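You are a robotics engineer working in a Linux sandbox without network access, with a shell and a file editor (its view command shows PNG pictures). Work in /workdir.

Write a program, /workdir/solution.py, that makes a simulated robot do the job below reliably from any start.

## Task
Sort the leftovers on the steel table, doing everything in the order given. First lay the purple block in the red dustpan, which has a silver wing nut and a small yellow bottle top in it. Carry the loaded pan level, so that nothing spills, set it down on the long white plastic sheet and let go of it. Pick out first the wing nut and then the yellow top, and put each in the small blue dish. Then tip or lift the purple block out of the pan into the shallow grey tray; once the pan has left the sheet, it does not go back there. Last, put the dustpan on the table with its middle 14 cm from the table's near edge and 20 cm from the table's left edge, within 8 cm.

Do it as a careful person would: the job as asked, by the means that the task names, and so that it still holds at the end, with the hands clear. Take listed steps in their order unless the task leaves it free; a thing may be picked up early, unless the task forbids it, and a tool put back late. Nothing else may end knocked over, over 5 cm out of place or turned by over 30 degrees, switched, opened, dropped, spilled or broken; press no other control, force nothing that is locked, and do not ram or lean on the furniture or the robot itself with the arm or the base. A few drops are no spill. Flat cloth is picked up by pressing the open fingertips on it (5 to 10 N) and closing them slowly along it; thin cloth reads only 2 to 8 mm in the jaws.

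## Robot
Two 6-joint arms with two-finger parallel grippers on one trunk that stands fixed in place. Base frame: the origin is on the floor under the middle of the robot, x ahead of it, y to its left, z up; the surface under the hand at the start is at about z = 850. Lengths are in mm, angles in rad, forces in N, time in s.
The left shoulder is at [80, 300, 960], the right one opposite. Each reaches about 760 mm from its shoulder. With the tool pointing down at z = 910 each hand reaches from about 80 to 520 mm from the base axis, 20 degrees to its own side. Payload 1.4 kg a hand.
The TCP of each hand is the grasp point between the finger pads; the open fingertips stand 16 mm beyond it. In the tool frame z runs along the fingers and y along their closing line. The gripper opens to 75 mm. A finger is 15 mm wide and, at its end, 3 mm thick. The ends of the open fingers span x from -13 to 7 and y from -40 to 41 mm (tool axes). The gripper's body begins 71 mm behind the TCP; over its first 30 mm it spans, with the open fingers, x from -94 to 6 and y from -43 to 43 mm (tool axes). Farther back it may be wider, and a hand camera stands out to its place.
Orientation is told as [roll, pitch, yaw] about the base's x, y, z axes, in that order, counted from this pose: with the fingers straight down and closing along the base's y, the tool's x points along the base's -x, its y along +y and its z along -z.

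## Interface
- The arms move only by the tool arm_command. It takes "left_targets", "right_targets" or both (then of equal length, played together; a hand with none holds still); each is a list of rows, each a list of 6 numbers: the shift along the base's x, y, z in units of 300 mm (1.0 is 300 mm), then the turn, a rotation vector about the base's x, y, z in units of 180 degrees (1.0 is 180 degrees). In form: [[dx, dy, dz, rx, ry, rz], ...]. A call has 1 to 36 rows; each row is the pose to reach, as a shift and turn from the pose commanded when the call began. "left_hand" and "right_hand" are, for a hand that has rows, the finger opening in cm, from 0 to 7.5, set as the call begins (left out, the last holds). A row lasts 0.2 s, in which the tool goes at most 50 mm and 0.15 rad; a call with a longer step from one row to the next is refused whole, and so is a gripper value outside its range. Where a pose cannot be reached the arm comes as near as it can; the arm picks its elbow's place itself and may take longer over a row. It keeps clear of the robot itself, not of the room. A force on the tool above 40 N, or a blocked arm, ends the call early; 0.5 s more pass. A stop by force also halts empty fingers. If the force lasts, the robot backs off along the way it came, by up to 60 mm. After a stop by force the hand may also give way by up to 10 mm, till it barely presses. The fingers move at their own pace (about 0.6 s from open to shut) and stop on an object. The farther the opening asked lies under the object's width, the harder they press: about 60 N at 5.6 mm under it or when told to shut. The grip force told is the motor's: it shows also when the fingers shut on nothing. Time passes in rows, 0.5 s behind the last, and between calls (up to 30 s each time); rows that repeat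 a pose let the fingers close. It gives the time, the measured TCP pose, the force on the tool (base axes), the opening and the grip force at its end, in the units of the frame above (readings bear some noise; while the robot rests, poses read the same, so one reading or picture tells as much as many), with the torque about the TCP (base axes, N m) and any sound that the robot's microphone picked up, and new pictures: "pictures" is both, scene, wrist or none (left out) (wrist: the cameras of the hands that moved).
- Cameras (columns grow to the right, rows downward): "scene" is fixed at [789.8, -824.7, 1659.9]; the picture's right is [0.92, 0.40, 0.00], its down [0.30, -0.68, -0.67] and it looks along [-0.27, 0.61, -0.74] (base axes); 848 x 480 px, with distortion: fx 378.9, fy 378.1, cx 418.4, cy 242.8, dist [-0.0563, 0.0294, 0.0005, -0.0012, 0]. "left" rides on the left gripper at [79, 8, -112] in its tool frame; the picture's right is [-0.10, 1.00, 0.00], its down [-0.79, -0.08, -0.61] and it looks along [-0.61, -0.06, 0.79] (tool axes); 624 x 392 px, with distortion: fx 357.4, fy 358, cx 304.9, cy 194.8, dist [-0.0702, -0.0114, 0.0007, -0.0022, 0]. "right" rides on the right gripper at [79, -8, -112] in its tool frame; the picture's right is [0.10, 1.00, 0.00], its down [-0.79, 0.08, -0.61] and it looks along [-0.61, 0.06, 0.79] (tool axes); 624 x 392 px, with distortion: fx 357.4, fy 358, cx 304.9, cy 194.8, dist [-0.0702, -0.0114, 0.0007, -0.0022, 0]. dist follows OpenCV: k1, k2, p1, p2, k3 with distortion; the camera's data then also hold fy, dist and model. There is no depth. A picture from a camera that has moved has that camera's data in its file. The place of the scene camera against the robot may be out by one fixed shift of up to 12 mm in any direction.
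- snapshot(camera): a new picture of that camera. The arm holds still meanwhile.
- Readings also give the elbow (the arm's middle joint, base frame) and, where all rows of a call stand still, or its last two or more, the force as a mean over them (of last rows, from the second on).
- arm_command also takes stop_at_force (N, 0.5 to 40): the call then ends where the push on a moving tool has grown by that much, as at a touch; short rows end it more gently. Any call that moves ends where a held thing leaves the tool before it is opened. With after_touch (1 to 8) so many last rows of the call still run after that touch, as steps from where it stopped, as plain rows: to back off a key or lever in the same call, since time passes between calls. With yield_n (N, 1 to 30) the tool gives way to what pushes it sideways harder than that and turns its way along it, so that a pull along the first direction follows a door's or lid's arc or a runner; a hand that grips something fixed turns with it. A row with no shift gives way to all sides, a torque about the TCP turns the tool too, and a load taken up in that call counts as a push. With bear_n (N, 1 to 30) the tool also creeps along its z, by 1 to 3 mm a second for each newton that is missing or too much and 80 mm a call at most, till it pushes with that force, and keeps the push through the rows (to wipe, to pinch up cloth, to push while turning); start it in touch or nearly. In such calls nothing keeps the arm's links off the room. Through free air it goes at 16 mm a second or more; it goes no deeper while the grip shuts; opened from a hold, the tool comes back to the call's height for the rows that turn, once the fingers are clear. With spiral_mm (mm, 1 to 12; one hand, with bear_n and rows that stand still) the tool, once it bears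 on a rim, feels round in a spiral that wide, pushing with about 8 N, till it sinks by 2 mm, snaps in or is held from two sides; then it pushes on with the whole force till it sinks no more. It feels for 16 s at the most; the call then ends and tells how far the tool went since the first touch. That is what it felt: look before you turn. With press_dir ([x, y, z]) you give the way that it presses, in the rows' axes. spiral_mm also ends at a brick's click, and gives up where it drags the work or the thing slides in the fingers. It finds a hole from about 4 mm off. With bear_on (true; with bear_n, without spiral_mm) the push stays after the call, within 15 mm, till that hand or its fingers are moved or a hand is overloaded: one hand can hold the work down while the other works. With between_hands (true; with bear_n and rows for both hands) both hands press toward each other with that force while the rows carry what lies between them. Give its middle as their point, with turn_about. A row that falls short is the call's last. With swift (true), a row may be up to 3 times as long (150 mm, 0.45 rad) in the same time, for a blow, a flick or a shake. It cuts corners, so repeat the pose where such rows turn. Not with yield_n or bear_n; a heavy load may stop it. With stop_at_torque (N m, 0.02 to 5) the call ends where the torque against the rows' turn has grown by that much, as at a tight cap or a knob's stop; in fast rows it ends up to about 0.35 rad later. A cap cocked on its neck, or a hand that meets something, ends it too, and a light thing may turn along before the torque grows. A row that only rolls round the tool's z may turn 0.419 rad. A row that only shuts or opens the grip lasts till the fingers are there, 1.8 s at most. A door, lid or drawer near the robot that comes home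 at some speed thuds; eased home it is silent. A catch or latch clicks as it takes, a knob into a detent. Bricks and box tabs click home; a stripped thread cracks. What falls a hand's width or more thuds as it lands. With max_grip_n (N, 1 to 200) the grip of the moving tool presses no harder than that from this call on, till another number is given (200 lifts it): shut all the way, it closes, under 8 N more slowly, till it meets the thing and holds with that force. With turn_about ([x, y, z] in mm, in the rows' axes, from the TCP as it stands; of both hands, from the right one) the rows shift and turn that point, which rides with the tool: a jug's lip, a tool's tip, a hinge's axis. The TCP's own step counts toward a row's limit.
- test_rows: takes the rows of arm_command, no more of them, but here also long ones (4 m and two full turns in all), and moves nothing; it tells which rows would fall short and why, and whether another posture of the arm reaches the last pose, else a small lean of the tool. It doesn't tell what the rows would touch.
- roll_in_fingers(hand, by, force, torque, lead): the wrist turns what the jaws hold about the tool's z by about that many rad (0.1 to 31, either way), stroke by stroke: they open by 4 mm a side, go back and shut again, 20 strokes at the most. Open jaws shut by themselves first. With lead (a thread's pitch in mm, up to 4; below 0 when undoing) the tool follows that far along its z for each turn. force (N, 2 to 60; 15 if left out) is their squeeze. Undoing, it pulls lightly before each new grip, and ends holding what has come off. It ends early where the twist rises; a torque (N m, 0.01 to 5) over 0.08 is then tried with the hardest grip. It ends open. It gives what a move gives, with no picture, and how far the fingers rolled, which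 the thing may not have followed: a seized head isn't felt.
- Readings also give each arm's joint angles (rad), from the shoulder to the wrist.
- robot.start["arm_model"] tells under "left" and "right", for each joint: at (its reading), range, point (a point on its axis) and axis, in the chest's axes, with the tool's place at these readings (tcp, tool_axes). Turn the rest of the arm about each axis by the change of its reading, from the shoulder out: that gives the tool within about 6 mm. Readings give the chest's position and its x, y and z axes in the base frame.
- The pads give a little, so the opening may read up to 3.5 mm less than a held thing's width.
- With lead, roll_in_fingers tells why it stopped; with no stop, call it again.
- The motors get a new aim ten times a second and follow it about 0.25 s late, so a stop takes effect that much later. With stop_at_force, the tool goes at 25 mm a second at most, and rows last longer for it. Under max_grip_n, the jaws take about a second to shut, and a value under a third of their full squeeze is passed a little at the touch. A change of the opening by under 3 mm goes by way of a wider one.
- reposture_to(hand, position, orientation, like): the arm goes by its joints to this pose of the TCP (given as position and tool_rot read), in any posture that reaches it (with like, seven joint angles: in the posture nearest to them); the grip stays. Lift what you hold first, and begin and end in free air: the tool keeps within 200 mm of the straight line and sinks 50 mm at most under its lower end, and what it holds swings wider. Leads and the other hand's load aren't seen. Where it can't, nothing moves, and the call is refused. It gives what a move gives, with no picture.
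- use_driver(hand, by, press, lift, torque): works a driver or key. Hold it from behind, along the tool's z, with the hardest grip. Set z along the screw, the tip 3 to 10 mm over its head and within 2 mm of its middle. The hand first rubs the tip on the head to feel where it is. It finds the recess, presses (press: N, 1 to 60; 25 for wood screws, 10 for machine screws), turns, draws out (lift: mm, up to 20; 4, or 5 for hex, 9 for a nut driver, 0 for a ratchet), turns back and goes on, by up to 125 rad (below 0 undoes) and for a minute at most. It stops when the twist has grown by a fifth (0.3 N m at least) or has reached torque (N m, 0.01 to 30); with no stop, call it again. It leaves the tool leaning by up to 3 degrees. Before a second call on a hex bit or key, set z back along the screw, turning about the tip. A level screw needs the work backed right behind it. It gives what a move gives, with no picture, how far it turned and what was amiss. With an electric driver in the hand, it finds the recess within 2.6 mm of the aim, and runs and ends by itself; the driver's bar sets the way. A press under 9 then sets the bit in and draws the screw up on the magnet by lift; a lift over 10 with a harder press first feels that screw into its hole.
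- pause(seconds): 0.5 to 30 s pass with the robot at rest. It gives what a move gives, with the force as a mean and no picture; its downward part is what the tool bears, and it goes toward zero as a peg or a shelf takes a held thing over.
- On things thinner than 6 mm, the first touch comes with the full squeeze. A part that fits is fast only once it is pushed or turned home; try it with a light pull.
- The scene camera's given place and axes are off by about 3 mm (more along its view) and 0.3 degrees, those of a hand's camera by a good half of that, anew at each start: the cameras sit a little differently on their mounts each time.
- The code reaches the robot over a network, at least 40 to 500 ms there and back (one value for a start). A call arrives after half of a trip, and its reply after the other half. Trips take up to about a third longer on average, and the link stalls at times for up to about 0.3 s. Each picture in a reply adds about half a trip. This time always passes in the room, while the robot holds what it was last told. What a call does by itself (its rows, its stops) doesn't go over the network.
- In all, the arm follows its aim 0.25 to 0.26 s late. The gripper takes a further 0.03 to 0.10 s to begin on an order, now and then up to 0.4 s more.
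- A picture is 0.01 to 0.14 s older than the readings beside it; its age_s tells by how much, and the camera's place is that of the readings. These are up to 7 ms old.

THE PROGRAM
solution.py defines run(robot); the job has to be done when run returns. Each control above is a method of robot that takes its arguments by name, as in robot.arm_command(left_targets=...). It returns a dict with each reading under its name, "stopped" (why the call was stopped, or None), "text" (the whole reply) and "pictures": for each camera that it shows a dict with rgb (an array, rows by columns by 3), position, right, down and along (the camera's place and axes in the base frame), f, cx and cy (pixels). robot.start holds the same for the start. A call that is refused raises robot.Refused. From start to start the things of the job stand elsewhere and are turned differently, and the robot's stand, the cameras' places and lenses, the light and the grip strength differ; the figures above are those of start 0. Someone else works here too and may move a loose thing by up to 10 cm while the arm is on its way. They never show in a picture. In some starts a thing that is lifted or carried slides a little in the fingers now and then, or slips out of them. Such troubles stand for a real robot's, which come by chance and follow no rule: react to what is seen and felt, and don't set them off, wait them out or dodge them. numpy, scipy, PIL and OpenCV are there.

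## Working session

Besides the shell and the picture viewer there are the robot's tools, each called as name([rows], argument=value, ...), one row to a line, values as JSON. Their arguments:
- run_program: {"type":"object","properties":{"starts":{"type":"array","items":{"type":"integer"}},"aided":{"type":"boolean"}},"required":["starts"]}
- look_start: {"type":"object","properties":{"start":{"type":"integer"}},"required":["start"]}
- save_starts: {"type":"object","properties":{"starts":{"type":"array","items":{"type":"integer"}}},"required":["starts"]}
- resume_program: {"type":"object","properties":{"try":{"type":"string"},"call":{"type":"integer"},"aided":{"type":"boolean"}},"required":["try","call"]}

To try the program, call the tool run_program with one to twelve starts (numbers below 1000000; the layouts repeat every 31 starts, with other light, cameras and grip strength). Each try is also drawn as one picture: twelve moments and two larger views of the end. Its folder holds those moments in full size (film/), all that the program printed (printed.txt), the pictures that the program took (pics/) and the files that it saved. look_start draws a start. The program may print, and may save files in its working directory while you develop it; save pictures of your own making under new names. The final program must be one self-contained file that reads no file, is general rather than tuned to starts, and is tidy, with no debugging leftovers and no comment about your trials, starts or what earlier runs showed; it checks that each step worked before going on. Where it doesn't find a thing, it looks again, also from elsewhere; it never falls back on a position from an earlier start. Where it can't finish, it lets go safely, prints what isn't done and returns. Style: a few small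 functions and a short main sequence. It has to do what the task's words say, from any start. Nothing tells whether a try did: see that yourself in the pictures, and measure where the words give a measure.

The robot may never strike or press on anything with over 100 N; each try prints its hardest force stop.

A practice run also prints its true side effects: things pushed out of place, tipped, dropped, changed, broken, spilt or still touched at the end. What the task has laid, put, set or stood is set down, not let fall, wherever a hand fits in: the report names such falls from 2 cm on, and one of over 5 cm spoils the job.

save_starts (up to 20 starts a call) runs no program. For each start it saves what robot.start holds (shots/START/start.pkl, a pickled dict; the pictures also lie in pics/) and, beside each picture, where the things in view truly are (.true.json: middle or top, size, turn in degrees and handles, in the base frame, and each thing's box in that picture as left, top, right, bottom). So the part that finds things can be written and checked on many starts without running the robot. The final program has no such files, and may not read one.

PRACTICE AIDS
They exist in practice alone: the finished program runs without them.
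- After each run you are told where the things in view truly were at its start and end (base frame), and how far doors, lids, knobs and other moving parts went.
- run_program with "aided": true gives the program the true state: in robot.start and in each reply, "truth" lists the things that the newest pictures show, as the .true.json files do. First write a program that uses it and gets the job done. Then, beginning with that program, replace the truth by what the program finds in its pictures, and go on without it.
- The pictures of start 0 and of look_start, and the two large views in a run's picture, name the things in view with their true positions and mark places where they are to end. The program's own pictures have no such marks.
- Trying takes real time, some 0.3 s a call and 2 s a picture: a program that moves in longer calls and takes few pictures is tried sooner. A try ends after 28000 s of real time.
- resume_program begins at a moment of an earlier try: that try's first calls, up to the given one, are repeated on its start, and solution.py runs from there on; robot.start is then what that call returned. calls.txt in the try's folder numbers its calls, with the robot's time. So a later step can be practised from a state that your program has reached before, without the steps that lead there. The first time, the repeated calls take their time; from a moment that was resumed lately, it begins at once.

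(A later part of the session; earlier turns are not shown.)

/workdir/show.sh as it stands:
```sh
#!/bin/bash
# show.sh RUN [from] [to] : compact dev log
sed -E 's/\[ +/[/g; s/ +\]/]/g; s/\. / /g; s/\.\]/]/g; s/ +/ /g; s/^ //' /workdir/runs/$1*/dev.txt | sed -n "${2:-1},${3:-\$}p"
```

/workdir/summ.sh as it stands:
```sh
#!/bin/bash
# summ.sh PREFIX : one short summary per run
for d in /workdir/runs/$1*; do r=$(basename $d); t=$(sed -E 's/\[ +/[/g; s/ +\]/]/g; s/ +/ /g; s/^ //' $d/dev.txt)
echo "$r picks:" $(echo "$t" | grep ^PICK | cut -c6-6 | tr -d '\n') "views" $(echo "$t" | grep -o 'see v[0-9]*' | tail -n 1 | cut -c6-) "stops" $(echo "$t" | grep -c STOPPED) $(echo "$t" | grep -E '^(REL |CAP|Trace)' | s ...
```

```bash
cd /workdir; ./summ.sh 017; ./show.sh 017_start17 | cut -c1-110 | grep -n "" | sed -n '/TRANSFER purple block grey/,$p' | sed -n '/MOVE_PAN/,$p' | grep -v "TRUE \(wing\|yell\)" | head -n 60
```

```text
017_start11 picks: pdwwwwwypd views 64 stops 0 block [-8 -49 15]~[-16 -46 4] g nut [-8 9 10]~[-13 1 13] w top [10 -1 12]~[14 0 14] block [12 6 4]~[-17 0 4]
017_start14 picks: pdwypd views 50 stops 0 block [-25 -2 4]~[-27 -1 4] g nut [-14 3 12]~[-12 0 13] w top [13 -1 12]~[14 -1 15] block [-3 13 4]~[0 0 4]
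017_start17 picks: pdwypddd views 52 stops 2 block [-23 4 4]~[-26 2 4] g nut [-12 1 9]~[-12 0 13] w top [12 0 11]~[12 -1 14] block [2 -12 5]~[-1 -2 4]
017_start19 picks: ppdwyyppd views 66 stops 2 block [-25 3 4]~[-27 1 4] g nut [-10 6 14]~[-12 1 16] w top [11 -1 12]~[13 1 15] block [18 12 4]~[-20 -1 4]
017_start26 picks: pddwyppd views 60 stops 2 block [-32 1 5]~[-29 2 4] g nut [9 -2 16]~[-12 -1 16] w top [9 1 20]~[-8 2 19] block [-10 9 6]~[4 0 4]
017_start6 picks: ppdwypd views 56 stops 0 block [-26 0 5]~[-30 1 4] g nut [-12 -7 14]~[-12 0 15] w top [13 0 11]~[13 1 14] block [-9 4 4]~[-18 -2 4]
222:MOVE_PAN
223:PICK dustpan dustpan
224:#127 l grip 36 -> 35.6 0.0
225:#128 l move [429 82 937][-2 30 0] err [-0 1.8 0.1] [0 0 0] gap 35.6 h -9
226:see v38 l dustpan [500 -46 853][-2 0 0] err [-2.9 -6.5 0.4 1.3] f0.95
227:#130 l move [471 75 915][-2 30 0] err [-0.1 1 -0.1] [0 0 0] gap 35.6 h -8
228:#131 l move [471 75 880][-2 30 0] err [0.4 -0.2 1] [0 0 0] gap 35.6 h -8
229:see v39 l dustpan [499 -46 854][-2 0 0] err [-4.1 -6.2 0.9 1] f0.97
230:#133 l grip 0 -> 2.6 55.5
231:CARRY_LEVEL
232:TRUE dustpan [537 -39 887 177 2] 849.0
233:#134 l move [471 75 898][-2 30 0] err [-3.5 2.4 -9.8] [0 -1 1] gap 2.6 h -8
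234:TRUE dustpan [535 -38 889 177 3] 847.0
235:#135 l move [471 75 898][-2 30 0] err [-4.4 4.1 -5.8] [-1 -2 1] gap 2.6 h -8
236:#136 l move [471 75 898][-2 30 0] err [-5.4 3.5 -6] [-1 -1 1] gap 2.6 h -8
237:TRUE dustpan [539 -40 898 177 2] 861.0
238:#137 l move [471 75 898][-2 30 0] err [-0.6 1.8 0.7] [0 0 1] gap 2.6 h -8
239:held v40 [498 -45 872][-2 0 0] -> [498 -43 870][-2 0 1] 0.86
240:TRUE dustpan [525 -122 898 177 2] 863.0
241:#139 l move [456 -14 898][-2 30 -1] err [-2.7 5.4 0.7] [-1 0 1] gap 2.6 h -8
242:TRUE dustpan [530 -132 884 177 1] 849.0
243:#140 l move [456 -14 898][-2 30 -1] err [3.5 -4.6 3.3] [1 1 -1] gap 2.3 h -8
244:#141 l move [456 -14 898][-2 30 -1] err [3.2 -4.3 3.4] [1 1 -1] gap 2.3 h -8
245:#142 l move [456 -14 898][-2 30 -1] err [3.5 -3.6 3.7] [0 1 -1] gap 2.3 h -8
246:held v41 [488 -138 878][-2 1 -1] -> [482 -140 866][-4 -6 0] 0.66
247:TRUE dustpan [528 -128 885 178 1] 850.0
248:#144 l move [454 -12 905][1 37 -2] err [-1.5 -2.6 -0.8] [0 0 -1] gap 2.3 h -8
249:held v42 [482 -137 872][-2 0 0] -> [476 -137 863][-3 -2 0] 0.88
250:TRUE dustpan [528 -128 888 178 3] 850.0
251:#146 l move [456 -12 912][3 38 -3] err [-2.4 -0.9 -2.9] [0 -1 0] gap 2.3 h -8
252:held v43 [480 -135 869][-2 -1 0] -> [479 -135 864][-3 -1 2] 0.82
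253:#148 l move [456 -11 912][5 38 -6] err [-2.3 -0.3 -2.9] [-1 0 1] gap 2.0 h -8
254:held v44 [481 -134 868][-2 0 0] -> [480 -133 864][-3 -1 1] 0.86
255:TRUE dustpan [527 -127 885 178 1] 850.0
256:STOPPED stopped in row 4 (left hand): the held thing left the tool; the commanded pose is now the measured one
257:#150 l move [454 -11 913][6 39 -7] err [-2.7 -0.5 0.8] [-1 -1 1] gap 0.0 h -8
258:RELEASE
259:#151 l grip 20 -> 20.1 0.1
260:#152 l move [451 -12 937][6 38 -7] err [0.4 0.7 -1.4] [0 0 0] gap 20.1 h -8
261:#153 l move [355 -5 1030][-46 30 0] err [2.2 0.3 -1] [0 0 0] gap 20.1 h -8
262:see v45 l dustpan [487 -132 856][-1 0 0] err [-2.3 -6.6 2.6 0.9] f0.94
263:PICK dustpan dustpan
264:#155 l grip 36 -> 36.0 0.0
265:#156 l move [411 -10 937][-1 30 0] err [0.5 0.5 0.8] [0 0 0] gap 36.0 h -13
266:see v46 l dustpan [489 -133 849][-1 1 0] err [0.1 -7.2 -4.2 1] f0.94
267:#158 l move [458 -11 911][-1 30 0] err [1.3 0.1 1.3] [0 0 0] gap 36.0 h -12
268:#159 l move [458 -11 876][-1 30 0] err [-0.2 -1.6 3.2] [0 0 0] gap 36.0 h -12
269:see v47 l dustpan [485 -137 851][-2 1 0] err [-4.2 -11.4 -2.4 0.1] f0.85 m0.65 f0.55 f0.48
270:#161 l grip 0 -> 2.6 55.1
271:CARRY_LEVEL
272:TRUE dustpan [520 -120 889 178 3] 845.0
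273:#162 l move [457 -12 897][-1 30 0] err [-5.7 6 -10.2] [-1 -2 2] gap 2.6 h -12
274:TRUE dustpan [522 -121 893 178 3] 850.0
275:#163 l move [457 -12 897][-1 30 0] err [-3.9 4.7 -6.1] [-1 -1 2] gap 2.6 h -12
276:TRUE dustpan [523 -123 896 178 3] 855.0
277:#164 l move [457 -12 897][-1 30 0] err [-2.9 2.3 -5.1] [-1 -1 1] gap 2.6 h -12
278:TRUE dustpan [525 -125 900 178 2] 862.0
279:#165 l move [457 -12 897][-1 30 0] err [-0.8 1.4 -1.8] [0 0 1] gap 2.6 h -12
280:held v48 [484 -132 869][-1 0 0] -> [485 -132 868][-2 0 0] 0.85
281:TRUE dustpan [530 -184 887 185 5] 840.0
```

```bash
cd /workdir && wc -l part*.py && cat part1_see.py
```

```text
  350 part1_see.py
  188 part2_arm.py
  436 part3_job.py
  974 total
"""Sorts the leftovers on the steel table: block, wing nut and bottle top, by way of the dustpan.

Lengths are in mm and poses are 4 x 4 matrices in the base frame. A hand's pose has its origin
at the TCP, and its axes are the base's when the fingers point down and close along y.
A thing's pose has its origin on its underside.
"""
from contextlib import suppress
from dataclasses import dataclass
from itertools import product

import cv2
import numpy as np
from numpy.linalg import inv
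from scipy.optimize import brentq, least_squares
from scipy.spatial import ConvexHull, cKDTree
from scipy.spatial.transform import Rotation

TABLE_Z = 850.0
WORK_AREA = np.array([(260, -720), (800, 600)])
FINGER = np.array([(-7, 0, -16), (-7, 3, -16), (8, 0, -11), (8, 3, -11), (62, 0, 60),
                   (62, 24, 66), (-8, 24, 52), (-9, 24, 70), (-8, 0, 70)], float)
PALM = np.array(list(product((-8, 60), (-50, 0, 50), (66, 90))), float)


# ---------------------------------------------------------------- geometry

def frame(position=(0, 0, 0), yaw=0.0, lean=0.0, roll=0.0):
    """A pose from angles in degrees; a positive lean points the fingers forward."""
    pose = np.eye(4)
    pose[:3, :3] = Rotation.from_euler("ZYX", [yaw, -lean, roll], degrees=True).as_matrix()
    pose[:3, 3] = position
    return pose


def angles(pose):
    """Yaw, lean and roll of a pose, in degrees."""
    return Rotation.from_matrix(pose[:3, :3]).as_euler("ZYX", degrees=True) * (1, -1, 1)


def apply(pose, points):
    return np.asarray(points, float) @ pose[:3, :3].T + pose[:3, 3]


def shifted(pose, x=0.0, y=0.0, z=0.0):
    return frame((x, y, z)) @ pose


def level(pose):
    return frame(pose[:3, 3], angles(pose)[0])


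def distance(a, b):
    """How far apart two poses are as seen from above."""
    return np.linalg.norm((a - b)[:2, 3])


def alike(a, b, limit):
    """Whether two poses differ by less than about so many millimetres and degrees."""
    return np.allclose(a, b, atol=[*np.radians([limit] * 3), limit])


def nudged(pose, change):
    """The pose shifted by change[:3] and turned about its origin by change[3:] (degrees)."""
    out = shifted(pose, *change[:3])
    out[:3, :3] = Rotation.from_rotvec(change[3:], degrees=True).as_matrix() @ pose[:3, :3]
    return out


def rectangle(x0, x1, half_width, z):
    return np.array([(x0, -half_width, z), (x1, -half_width, z),
                     (x1, half_width, z), (x0, half_width, z)], float)


def octagon(half_length, half_width, z, bevel=5):
    """A rectangle with its corners cut off."""
    quarter = np.array([(half_length, half_width - bevel, z), (half_length - bevel, half_width, z)])
    half = np.vstack([quarter, quarter[::-1] * (-1, 1, 1)])
    return np.vstack([half, half * (-1, -1, 1)]).astype(float)


def ring(corners):
    """The edges of a closed polygon."""
    return np.stack([corners, np.roll(corners, -1, axis=0)], axis=1).astype(float)


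def along(edges, spacing):
    """Points spread evenly over edges, and the index of the edge that each lies on."""
    counts = np.ceil(np.linalg.norm(edges[:, 1] - edges[:, 0], axis=1) / spacing).astype(int)
    index = np.repeat(np.arange(len(edges)), counts)
    share = np.concatenate([(np.arange(n) + 0.5) / n for n in counts])[:, None]
    return edges[index, 0] * (1 - share) + edges[index, 1] * share, index


def fingers(gap):
    return [(FINGER + (0, gap / 2, 0)) * (1, side, 1) for side in (1, -1)]


# ---------------------------------------------------------------- the things

@dataclass(eq=False)
class Thing:
    name: str
    hue: tuple | None                 # from, to (degrees); None for a grey or white thing
    face: np.ndarray                  # the level polygon that shows this colour
    outline: np.ndarray = None        # level edges by which it is recognised
    edges: np.ndarray = None          # edges of the coloured body, for an exact fit
    turns: tuple = (-90, 90)          # the yaws that differ in looks
    widths: tuple = None              # the least and the most that the jaws read on it
    opening: float = 36               # of the jaws when they reach for it
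    squeeze: float = 200


PAN_SIDE = np.array([(-124, 122.5, 2), (33, 122.5, 48), (82.5, 122.5, 48), (82.5, 122.5, 1)])
PAN_WALLS = np.concatenate([ring(PAN_SIDE), ring(PAN_SIDE * (1, -1, 1)),
                            np.stack([PAN_SIDE[2:], PAN_SIDE[2:] * (1, -1, 1)], axis=1)])
PAN_LIP, PAN_FOOT = rectangle(-133.5, -88, 121, 4), rectangle(-133.5, 82.5, 122.5, 0)
BLOCK_TOP, DISH_RIM = rectangle(-45, 45, 25, 12), octagon(45, 35, 17)
TRAY_RIM, TABLE_CORNER = rectangle(-100, 100, 130, 22), rectangle(0, 200, 100, 0) - (0, 100, 0)
SHEET_TOP = np.array([(187, 126, 3), (-165, 14, 3), (-188, -97, 3), (164, -44, 3)], float)
NUT_HUB, WING_TOP = 9, np.linspace((11, 0, 14), (16.5, 0, 18.3), 6)
FLOOR = 4                                              # of the pan, the dish and the tray

PAN = Thing("dustpan", (-8, 10), rectangle(-88, 80, 120, FLOOR), ring(PAN_LIP),
            np.concatenate([ring(PAN_LIP)[1:2], PAN_WALLS]), (-180, 180), widths=(1, 6))
BLOCK = Thing("purple block", (238, 302), BLOCK_TOP, ring(BLOCK_TOP),
              np.concatenate([ring(BLOCK_TOP), ring(BLOCK_TOP * (1, 1, 0))]),
              widths=(46, 53), opening=68)
DISH = Thing("blue dish", (197, 233), DISH_RIM, ring(DISH_RIM),
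             np.concatenate([ring(DISH_RIM), ring(octagon(42, 32, 1))]))
TRAY = Thing("grey tray", None, TRAY_RIM, ring(TRAY_RIM))
SHEET = Thing("white sheet", None, SHEET_TOP, ring(SHEET_TOP), turns=(-180, 180))
CORNER = Thing("table's near left corner", None, TABLE_CORNER, ring(TABLE_CORNER)[2:],
               turns=(-20, 20))
NUT = Thing("wing nut", None, rectangle(-19, 19, 6, 17), widths=(5, 41), opening=44, squeeze=35)
TOP = Thing("yellow top", (32, 68), rectangle(-9, 9, 9, 11), widths=(8, 20), squeeze=20)


# ---------------------------------------------------------------- seeing

class View:
    """A picture with its camera's pose, and a mask of what the robot does not hide in it."""

    def __init__(self, picture, correction, play, arm=None):
        self.lens, self.play, self.arm = picture, play, arm
        self.pivot = arm.pose if arm else frame()
        self.pose = frame(picture["position"])
        self.pose[:3, :3] = np.transpose([picture[axis] for axis in ("right", "down", "along")])
        self.pose = correction @ self.pose
        rgb = cv2.GaussianBlur(np.asarray(picture["rgb"], np.float32) + 1, (0, 0), 0.7) / 256
        greys = rgb[rgb.min(axis=2) > 0.7 * rgb.max(axis=2)]
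        rgb /= np.median(greys / greys.min(axis=1, keepdims=True), axis=0)
        self.hsv = cv2.cvtColor(rgb, cv2.COLOR_RGB2HSV)
        self.lab = cv2.cvtColor(rgb, cv2.COLOR_RGB2Lab)
        self.white = np.log(rgb.min(axis=2) + 0.05)
        self.free = np.ones(rgb.shape[:2], np.float32)

    def project(self, points):
        local = apply(inv(self.pose), points)
        x, y = np.moveaxis(local[..., :2] / np.maximum(local[..., 2:], 5), -1, 0)
        k1, k2, p1, p2, k3 = self.lens["dist"]
        r = np.minimum(x * x + y * y, 2)
        scale = 1 + r * (k1 + r * (k2 + r * k3)) + 2 * np.clip(p1 * y + p2 * x, -0.1, 0.1)
        return np.stack([self.lens["f"] * (x * scale + p2 * r) + self.lens["cx"],
                         self.lens["fy"] * (y * scale + p1 * r) + self.lens["cy"]], axis=-1)

    def hide(self, bodies, margin):
        """Masks out convex bodies, and so many pixels round them."""
        for corners in bodies:
            hull = cv2.convexHull(self.project(corners).astype(np.int32))
            cv2.fillConvexPoly(self.free, hull, 0)
            cv2.polylines(self.free, [hull], True, 0, 2 * margin)

    def colour(self, hue):
        """1 where the picture has this hue (None: no hue at all), else 0."""
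        if hue is None:
            return np.float32(self.hsv[..., 1] < 0.2)
        within = (self.hsv[..., 0] - hue[0]) % 360 < hue[1] - hue[0]
        return np.float32(within & (self.hsv[..., 1] > 0.22))

    def plane(self, low, high, z, step):
        """The pixel of each point of a level grid; sampling there gives a view from above."""
        x, y = np.mgrid[low[0]:high[0]:step, low[1]:high[1]:step]
        return self.project(np.dstack([x, y, np.full_like(x, z)]))


def sample(image, pixels):
    return cv2.remap(image, pixels.astype(np.float32), None, cv2.INTER_LINEAR)


def evidence(view, thing, pixels):
    """Edge direction (as a doubled angle) and agreement in colour, seen from above."""
    lab = cv2.GaussianBlur(sample(view.lab, pixels), (0, 0), 0.6)
    gx, gy = (cv2.Sobel(lab, -1, *order, scale=1 / 8) for order in ((0, 1), (1, 0)))
    xx, yy, xy = (gx * gx).sum(axis=2), (gy * gy).sum(axis=2), (gx * gy).sum(axis=2)
    strength = xx + yy + (0.3 if thing.hue is None else 3.0)
    colour = sample(view.colour(thing.hue), pixels) - (1.0 if thing.hue is None else 0.7)
    free = cv2.erode(np.floor(sample(view.free, pixels)), np.ones((5, 5)))
    return np.dstack([(xx - yy) / strength, 2 * xy / strength, colour]) * free[..., None]


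def template(thing, yaw, step, half):
    """The evidence that a thing with this yaw would give."""
    turn = frame(yaw=yaw)
    out = np.zeros((2 * half + 1, 2 * half + 1, 3), np.float32)
    face = np.round(apply(turn, thing.face)[:, 1::-1] / step).astype(np.int32) + half
    cv2.fillConvexPoly(out, face, (0, 0, 1))
    out /= out.sum()
    edges = apply(turn, thing.outline) / step
    points, index = along(edges, 0.5)
    dx, dy, _ = (edges[:, 1] - edges[:, 0]).T
    doubled = 2 * np.arctan2(dx, -dy)[index]
    cells = np.round(points[:, :2]).astype(int) + half
    np.add.at(out[..., :2], tuple(cells.T), np.c_[np.cos(doubled), np.sin(doubled)] / len(points))
    return out


def match_outline(view, thing, area, z):
    """The pose within the area that suits a thing's outline best, and a score up to about 1."""
    radius = np.linalg.norm(np.vstack([thing.face, *thing.outline])[:, :2], axis=1).max()
    step = 3.0 if radius > 100 else 2.0
    half = int(radius / step) + 2
    pixels = view.plane(area[0] - half * step, area[1] + half * step, z + thing.face[0, 2], step)
    seen = evidence(view, thing, pixels)
    best = None, -np.inf
    for yaw in np.arange(*thing.turns, np.degrees(2 * step / radius)):
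        scores = cv2.matchTemplate(seen, template(thing, yaw, step, half), cv2.TM_CCORR)
        _, score, _, (col, row) = cv2.minMaxLoc(scores)
        if score > best[1]:
            best = frame((*(area[0] + (row * step, col * step)), z), yaw), score
    return best


def silhouette(thing, eye):
    """The edges that bound a thing's colour as seen from the eye (in the thing's frame)."""
    rays = thing.edges - eye
    normals = np.cross(rays[:, 0], rays[:, 1])
    sides = rays.reshape(-1, 3) @ (normals / np.linalg.norm(normals, axis=1)[:, None]).T
    bounding = (sides.min(axis=0) > -1) | (sides.max(axis=0) < 1)
    bounding[0] |= thing is PAN                       # the border between lip and floor
    return thing.edges[bounding]


def trace_edges(view, thing, pose, reach):
    """Points of a thing's silhouette, each with its normal and the edge pixel found along it."""
    edges = silhouette(thing, apply(inv(pose), view.pose[:3, 3]))
    points, index = along(edges, 4)
    pixels = view.project(apply(pose, points))
    ahead = view.project(apply(pose, points + 0.01 * (edges[index, 1] - edges[index, 0])))
    normals = (ahead - pixels)[:, ::-1] * (1, -1)
    inward = view.project(apply(pose, thing.face.mean(axis=0))) - pixels
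    normals *= np.sign((normals * inward).sum(axis=1, keepdims=True))
    normals /= np.linalg.norm(normals, axis=1, keepdims=True) + 1e-9
    lines = pixels[:, None] + np.arange(-reach - 3, reach + 3.1, 0.5)[:, None] * normals[:, None]
    colour, lab, free = (sample(i, lines) for i in (view.colour(thing.hue), view.lab, view.free))
    rise = (colour[:, 12:] - colour[:, :-12]) * np.floor(free[:, 12:] * free[:, :-12])
    quality = rise * np.linalg.norm(lab[:, 7:-5] - lab[:, 5:-7], axis=2)
    visible = free[:, 2 * reach:2 * reach + 13].min(axis=1) > 0.99
    found = visible & (quality.max(axis=1) > 1)
    targets = lines[np.arange(len(lines)), quality.argmax(axis=1) + 6]
    return points[found], normals[found], targets[found], visible.sum()


def fit_edges(view, thing, guess):
    """Fits a pose to a thing's edges; returns it with the share of the visible edges that agree.

    The view's play tells how far the guess may be shifted, tilted about the pivot and turned.
    """
    def changed(change):
        *offsets, turn = change * view.play
        return nudged(view.pivot, (*offsets, 0)) @ inv(view.pivot) @ guess @ frame(yaw=turn)

    def misfit(change):
        return ((view.project(apply(changed(change), points)) - targets) * normals).sum(axis=1)

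    change = np.zeros(6)
    scale = view.lens["f"] / np.linalg.norm(guess[:3, 3] - view.pose[:3, 3])
    for tolerance in (20, 12, 6, 3, 2):
        reach = int(min(tolerance * scale, 2 * tolerance)) + 2
        points, normals, targets, visible = trace_edges(view, thing, changed(change), reach)
        if len(points) < 20:
            return guess, 0.0
        change = least_squares(lambda c: np.r_[np.arctan(3 * misfit(c) / reach), c], change,
                               ftol=1e-3).x
    return changed(change), (np.abs(misfit(change)) < 1.5 + scale).sum() / visible


def around(image, radius):
    """For each pixel, twelve values on a circle round it, from the lowest to the highest."""
    offsets = np.round(radius * np.exp(2j * np.pi * np.arange(12) / 12))
    return np.sort([np.roll(image, (int(o.real), int(o.imag)), (0, 1)) for o in offsets], axis=0)


def match_nut(view, area, z):
    """The upright wing nut's pose and score: a dark bore in a bright ring, between bright wings."""
    pixels = view.plane(*area, z + NUT_HUB, 0.5)
    white = sample(view.white, pixels)
    hub, ground = around(white, 9), around(white, 28)
    scores = cv2.GaussianBlur(hub[1] - white, (0, 0), 1.5)
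    scores *= np.clip(1 + 2 * (hub[6] - ground[7]), 0.7, 2)
    usable = np.floor(sample(view.free * (1 - view.colour(TOP.hue)), pixels))
    _, score, _, (col, row) = cv2.minMaxLoc(scores * cv2.erode(usable, np.ones((15, 15)), borderValue=0))
    poses = [frame((*(area[0] + (row / 2, col / 2)), z), yaw) for yaw in range(0, 360, 3)]
    shine = view.white / 5 - view.hsv[..., 1]
    wings = sample(shine, view.project([apply(pose, WING_TOP) for pose in poses])).mean(axis=1)
    return poses[wings.reshape(2, -1).min(axis=0).argmax()], score


def match_blob(view, thing, area, z):
    """The poses of the patches that have a small thing's size and colour."""
    length, _, height = thing.face.max(axis=0) * (2, 2, 1)
    pixels = view.plane(*area, z + height / 2, 1.0)
    if thing.hue is None:
        mask = sample(view.hsv[..., 1], pixels) < 0.7 * np.median(view.hsv[view.colour(PAN.hue) > 0, 1])
        mask &= cv2.dilate(sample(view.colour(BLOCK.hue), pixels), np.ones((5, 5))) < 0.5
    else:
        mask = sample(view.colour(thing.hue), pixels) > 0.5
    free = sample(view.free, pixels) > 0.99
    mask = cv2.morphologyEx(np.uint8(mask & free), cv2.MORPH_CLOSE, np.ones((3, 3)))
    count, labels = cv2.connectedComponents(mask)
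    red = sample(view.colour(PAN.hue), pixels)
    cut_off = labels[cv2.dilate(np.uint8(~free), np.ones((3, 3)), borderValue=1) > 0]
    for label in np.setdiff1d(np.arange(1, count), cut_off):
        points = np.argwhere(labels == label) + area[0]
        ground = (cv2.dilate(np.uint8(labels == label), np.ones((13, 13))) > mask) & free
        if 90 < len(points) < 800 and (thing.hue or red[ground].mean() > 0.5):
            spreads, axes = np.linalg.eigh(np.cov(points.T))
            if spreads[0] > 5 and 0.6 * length < np.ptp(points @ axes[:, 1]) < length + 20:
                yield frame((*points.mean(axis=0), z), np.degrees(np.arctan2(*axes[::-1, 1])))


def detect(view, thing, area, expected=None):
    """A thing's pose as this picture shows it, or None."""
    z = TABLE_Z if expected is None else expected[2, 3]
    if thing is NUT:
        pose, score = match_nut(view, area, z)
        if score > (0.27 if distance(pose, expected) < 30 else 0.43):
            return pose
    if thing.outline is None:
        return min(match_blob(view, thing, area, z), key=lambda p: distance(p, expected), default=None)
    fits = [(None, 0.0)]
    if thing.edges is not None and expected is not None:
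        fits.append(fit_edges(view, thing, expected))
    if fits[-1][1] < 0.9:
        pose, score = match_outline(view, thing, area, z)
        if thing.edges is None:
            moved = np.inf if expected is None else distance(pose, expected)
            return pose if score > np.interp(moved, (15, 30, 130), (0.33, 0.52, 0.62)) else None
        fits += [fit_edges(view, thing, pose @ frame(yaw=turn)) for turn in (0, 90) if score > 0.4]
    pose, share = max(fits, key=lambda fit: fit[1])
    return pose if share > 0.6 else None
```

```bash
cd /workdir && cat part2_arm.py
```

```text
# ---------------------------------------------------------------- the arms

SHOULDERS = {"left": np.array([60, 300, 960]), "right": np.array([60, -300, 960])}
SHOULDER_OFFSET, UPPER_ARM, FOREARM, WRIST_LINK, FOREARM_CRANK = 20, 264, 252.2, 74, 0.2402
WRIST, CAMERA = np.array([44, 0, 166.4]), np.array([-79, 0, 112])      # in the hand's frame
JOINT_LIMITS = np.array([(-1.6, -1.0, 0.4, -1.4, -1.45, -2.0), (1.6, 1.9, 2.6, 1.48, 1.45, 2.0)])
HOVER = 70                                             # clears all that lies on the table
FRICTION_PLAY = np.array([2.8, 9.0, 6.5, 4.5, 5.3, 4.5]) / 1000


def joints_for(side, pose):
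    """The six joint angles that put a hand in a pose."""
    x, y, z = apply(pose, WRIST) - SHOULDERS[side]
    swing = np.arctan2(y, x)
    pitch, tilt, spin = (Rotation.from_euler("z", -swing)
                         * Rotation.from_matrix(pose[:3, :3])).as_euler("YXZ")
    out = np.hypot(x, y) - SHOULDER_OFFSET + WRIST_LINK * np.sin(pitch)
    up = z + WRIST_LINK * np.cos(pitch)
    bend = np.arccos(np.clip((out ** 2 + up ** 2 - UPPER_ARM ** 2 - FOREARM ** 2)
                             / (2 * UPPER_ARM * FOREARM), -1, 1))
    lift = np.arctan2(out, up) - np.angle(UPPER_ARM + FOREARM * np.exp(1j * bend))
    return np.array([swing, lift, bend, np.pi + pitch - lift - bend - FOREARM_CRANK, tilt, spin])


def chain(side, joints):
    """The places of an arm's joints from the shoulder to the wrist, and the hand's pose."""
    swing, lift, bend, flex, tilt, spin = joints
    slopes = np.array([np.pi / 2, lift, lift + bend, lift + bend + flex + FOREARM_CRANK])
    links = np.c_[np.sin(slopes) * np.cos(swing), np.sin(slopes) * np.sin(swing), np.cos(slopes)]
    lengths = np.array([SHOULDER_OFFSET, UPPER_ARM, FOREARM, WRIST_LINK])
    places = SHOULDERS[side] + np.cumsum(links * lengths[:, None], axis=0)
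    pose = frame(places[-1], yaw=np.degrees(swing))
    pose[:3, :3] @= Rotation.from_euler("YXZ", [slopes[-1] - np.pi, tilt, spin]).as_matrix()
    return places, pose @ frame(-WRIST)


def skewed(side, pose, offsets):
    """A hand's pose, turned about its TCP as these offsets of the joints would turn it."""
    turned = chain(side, joints_for(side, pose) + offsets)[1]
    return shifted(turned, *(pose - turned)[:3, 3])


def joint_margin(side, pose):
    joints = joints_for(side, pose)
    return np.min([joints - JOINT_LIMITS[0], JOINT_LIMITS[1] - joints])


def nearest_joints(side, pose):
    """The joint angles for a pose, leaning the hand outward if only that brings it into reach."""
    x, y, _ = pose[:3, 3] - SHOULDERS[side]
    outward = np.array([0, 0, 0, y, -x, 0]) / np.hypot(x, y)

    def margin(angle):
        return joint_margin(side, nudged(pose, outward * angle))

    angle = brentq(margin, 0, 35) if margin(0) < 0 < margin(35) else 0
    return np.clip(joints_for(side, nudged(pose, outward * angle)), *JOINT_LIMITS)


def tip_level(pose):
    return apply(pose, FINGER[[0, 2]])[:, 2].min()


def at_height(pose, height):
    """A hand's pose, raised or lowered till the fingertips are so far over the table."""
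    return shifted(pose, z=TABLE_Z + height - tip_level(pose))


class Arm:
    """Moves one hand, whose true pose differs from the one read by a measured turn and height."""

    def __init__(self, robot, side):
        self.robot, self.side, self.reply = robot, side, robot.start
        self.joint_error, self.height_error = np.zeros(6), 0.0
        self.holding, self.held = None, None           # the thing in the hand, and its pose there
        self.commanded = self.read_pose
        self.sag = np.zeros(6)                         # how far a load holds the joints back
        self.lookout = frame((300, SHOULDERS[side][1], TABLE_Z + 200), lean=10)

    def read(self, name):
        return self.reply[f"{self.side}_{name}"]

    @property
    def read_pose(self):
        roll, pitch, yaw = np.degrees(self.read("tool_rot"))
        return frame(self.read("position"), yaw, -pitch, roll)

    @property
    def pose(self):
        return shifted(skewed(self.side, self.read_pose, self.joint_error), z=self.height_error)

    @property
    def gap(self):
        return self.read("finger_gap")

    def as_read(self, pose):
        return skewed(self.side, shifted(pose, z=-self.height_error), -self.joint_error)

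    def reaches(self, pose):
        return joint_margin(self.side, self.as_read(pose)) > 0.03

    def path(self, target, speed):
        """The poses to command for a smooth move: they lead the joints by friction and sag."""
        ends = self.read_pose, self.as_read(target)
        start, end = (np.r_[pose[:3, 3], angles(pose)] for pose in ends)
        steps = max(np.linalg.norm((end - start)[:3]) / speed, np.abs(end - start)[3:].sum() / 6)
        joints = joints_for(self.side, self.read_pose)
        lead = joints_for(self.side, self.commanded) - joints - self.sag
        play = np.clip(lead, -FRICTION_PLAY, FRICTION_PLAY)
        strain = lead - play
        for share in np.sin(np.linspace(0, np.pi / 2, int(1.6 * steps) + 4)[1:]) ** 2:
            step = start + (end - start) * share
            previous, joints = joints, nearest_joints(self.side, frame(step[:3], *step[3:]))
            play = np.clip(play + 4 * (joints - previous), -FRICTION_PLAY, FRICTION_PLAY)
            yield chain(self.side, joints + play + self.sag + strain * (1 - share))[1]

    def command(self, poses, **options):
        """Plays poses; tells whether nothing stopped the arm."""
        rows = [[*(pose - self.commanded)[:3, 3] / 300,
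                 *Rotation.from_matrix((pose @ inv(self.commanded))[:3, :3]).as_rotvec() / np.pi]
                for pose in poses]
        self.reply = self.robot.arm_command(**{f"{self.side}_targets": rows}, **options)
        self.commanded = self.read_pose if self.reply["stopped"] else poses[-1]
        return not self.reply["stopped"]

    def move(self, target, speed=35):
        """Goes to a pose at up to so many mm a row."""
        poses = list(self.path(target, speed))
        return self.command(poses[:36]) and (len(poses) <= 36 or self.move(target, speed))

    def settle(self, target, speed=20, tolerance=3):
        """Goes to a pose in free air and makes up for what the soft joints leave of the way."""
        wanted = nearest_joints(self.side, self.as_read(target))
        for _ in range(4):
            stopped = not self.move(target, speed)
            if stopped or np.linalg.norm((self.pose - target)[:3, 3] * (1, 1, 0.7)) < tolerance:
                return
            missing = wanted - joints_for(self.side, self.read_pose)
            self.sag = np.clip(self.sag + 0.7 * missing, -0.1, 0.1)

    def rise(self):
        if tip_level(self.pose) < TABLE_Z + HOVER - 8:
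            self.move(at_height(self.pose, HOVER), speed=20)

    def travel(self, target):
        """Takes the empty hand to a pose above the things on the table."""
        self.rise()
        if not alike(self.pose, target, 3):
            self.move(target)

    def touch_down(self, target):
        """Sinks to a pose on a surface, and on until the surface holds the hand back."""
        for depth in (7, 12, 17):
            aim = shifted(target, z=-depth)
            if not self.move(aim, speed=10) or self.pose[2, 3] > aim[2, 3] + 3:
                break
        self.correct_height(tip_level(target) - tip_level(self.pose))

    def correct_height(self, rise):
        """Takes the hand to be higher than was thought, as far as is plausible; tells how far."""
        rise = np.clip(self.height_error + rise, -13, 13) - self.height_error
        self.height_error += rise
        return rise

    def grip(self, gap, force=200):
        """Sets the fingers' opening; when they shut, gives them time to build up their force."""
        self.sag = np.zeros(6)
        self.command([self.commanded] * (1 if gap else 5), max_grip_n=force,
                     **{f"{self.side}_hand": min(gap, 75) / 10})

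    def hulls(self):
        """Convex bodies round the fingers, the palm and the links."""
        pose = self.read_pose
        joints = [SHOULDERS[self.side] - (0, 0, 90), *chain(self.side, joints_for(self.side, pose))[0],
                  apply(pose, WRIST - (0, 0, 66)), apply(pose, CAMERA)]
        cube = np.array(list(product((-34, 34), repeat=3)))
        return ([apply(pose, part) for part in (*fingers(self.gap), PALM)]
                + [np.vstack([a + cube, b + cube]) for a, b in zip(joints, joints[1:])])

    def overlook(self, place):
        """Takes the hand to where its camera sees a place and all round it past the fingers."""
        x, y, _ = place[:3, 3] - SHOULDERS[self.side]
        out = np.clip(np.hypot(x, y) - 180, 220, 460)
        lean = np.degrees(np.arctan2(np.hypot(x, y) - out + 115, 245)) - 20
        heading = frame(SHOULDERS[self.side] * (1, 1, 0), np.degrees(np.arctan2(y, x)))
        self.travel(heading @ frame((out, 0, TABLE_Z + 180), lean=lean))
```

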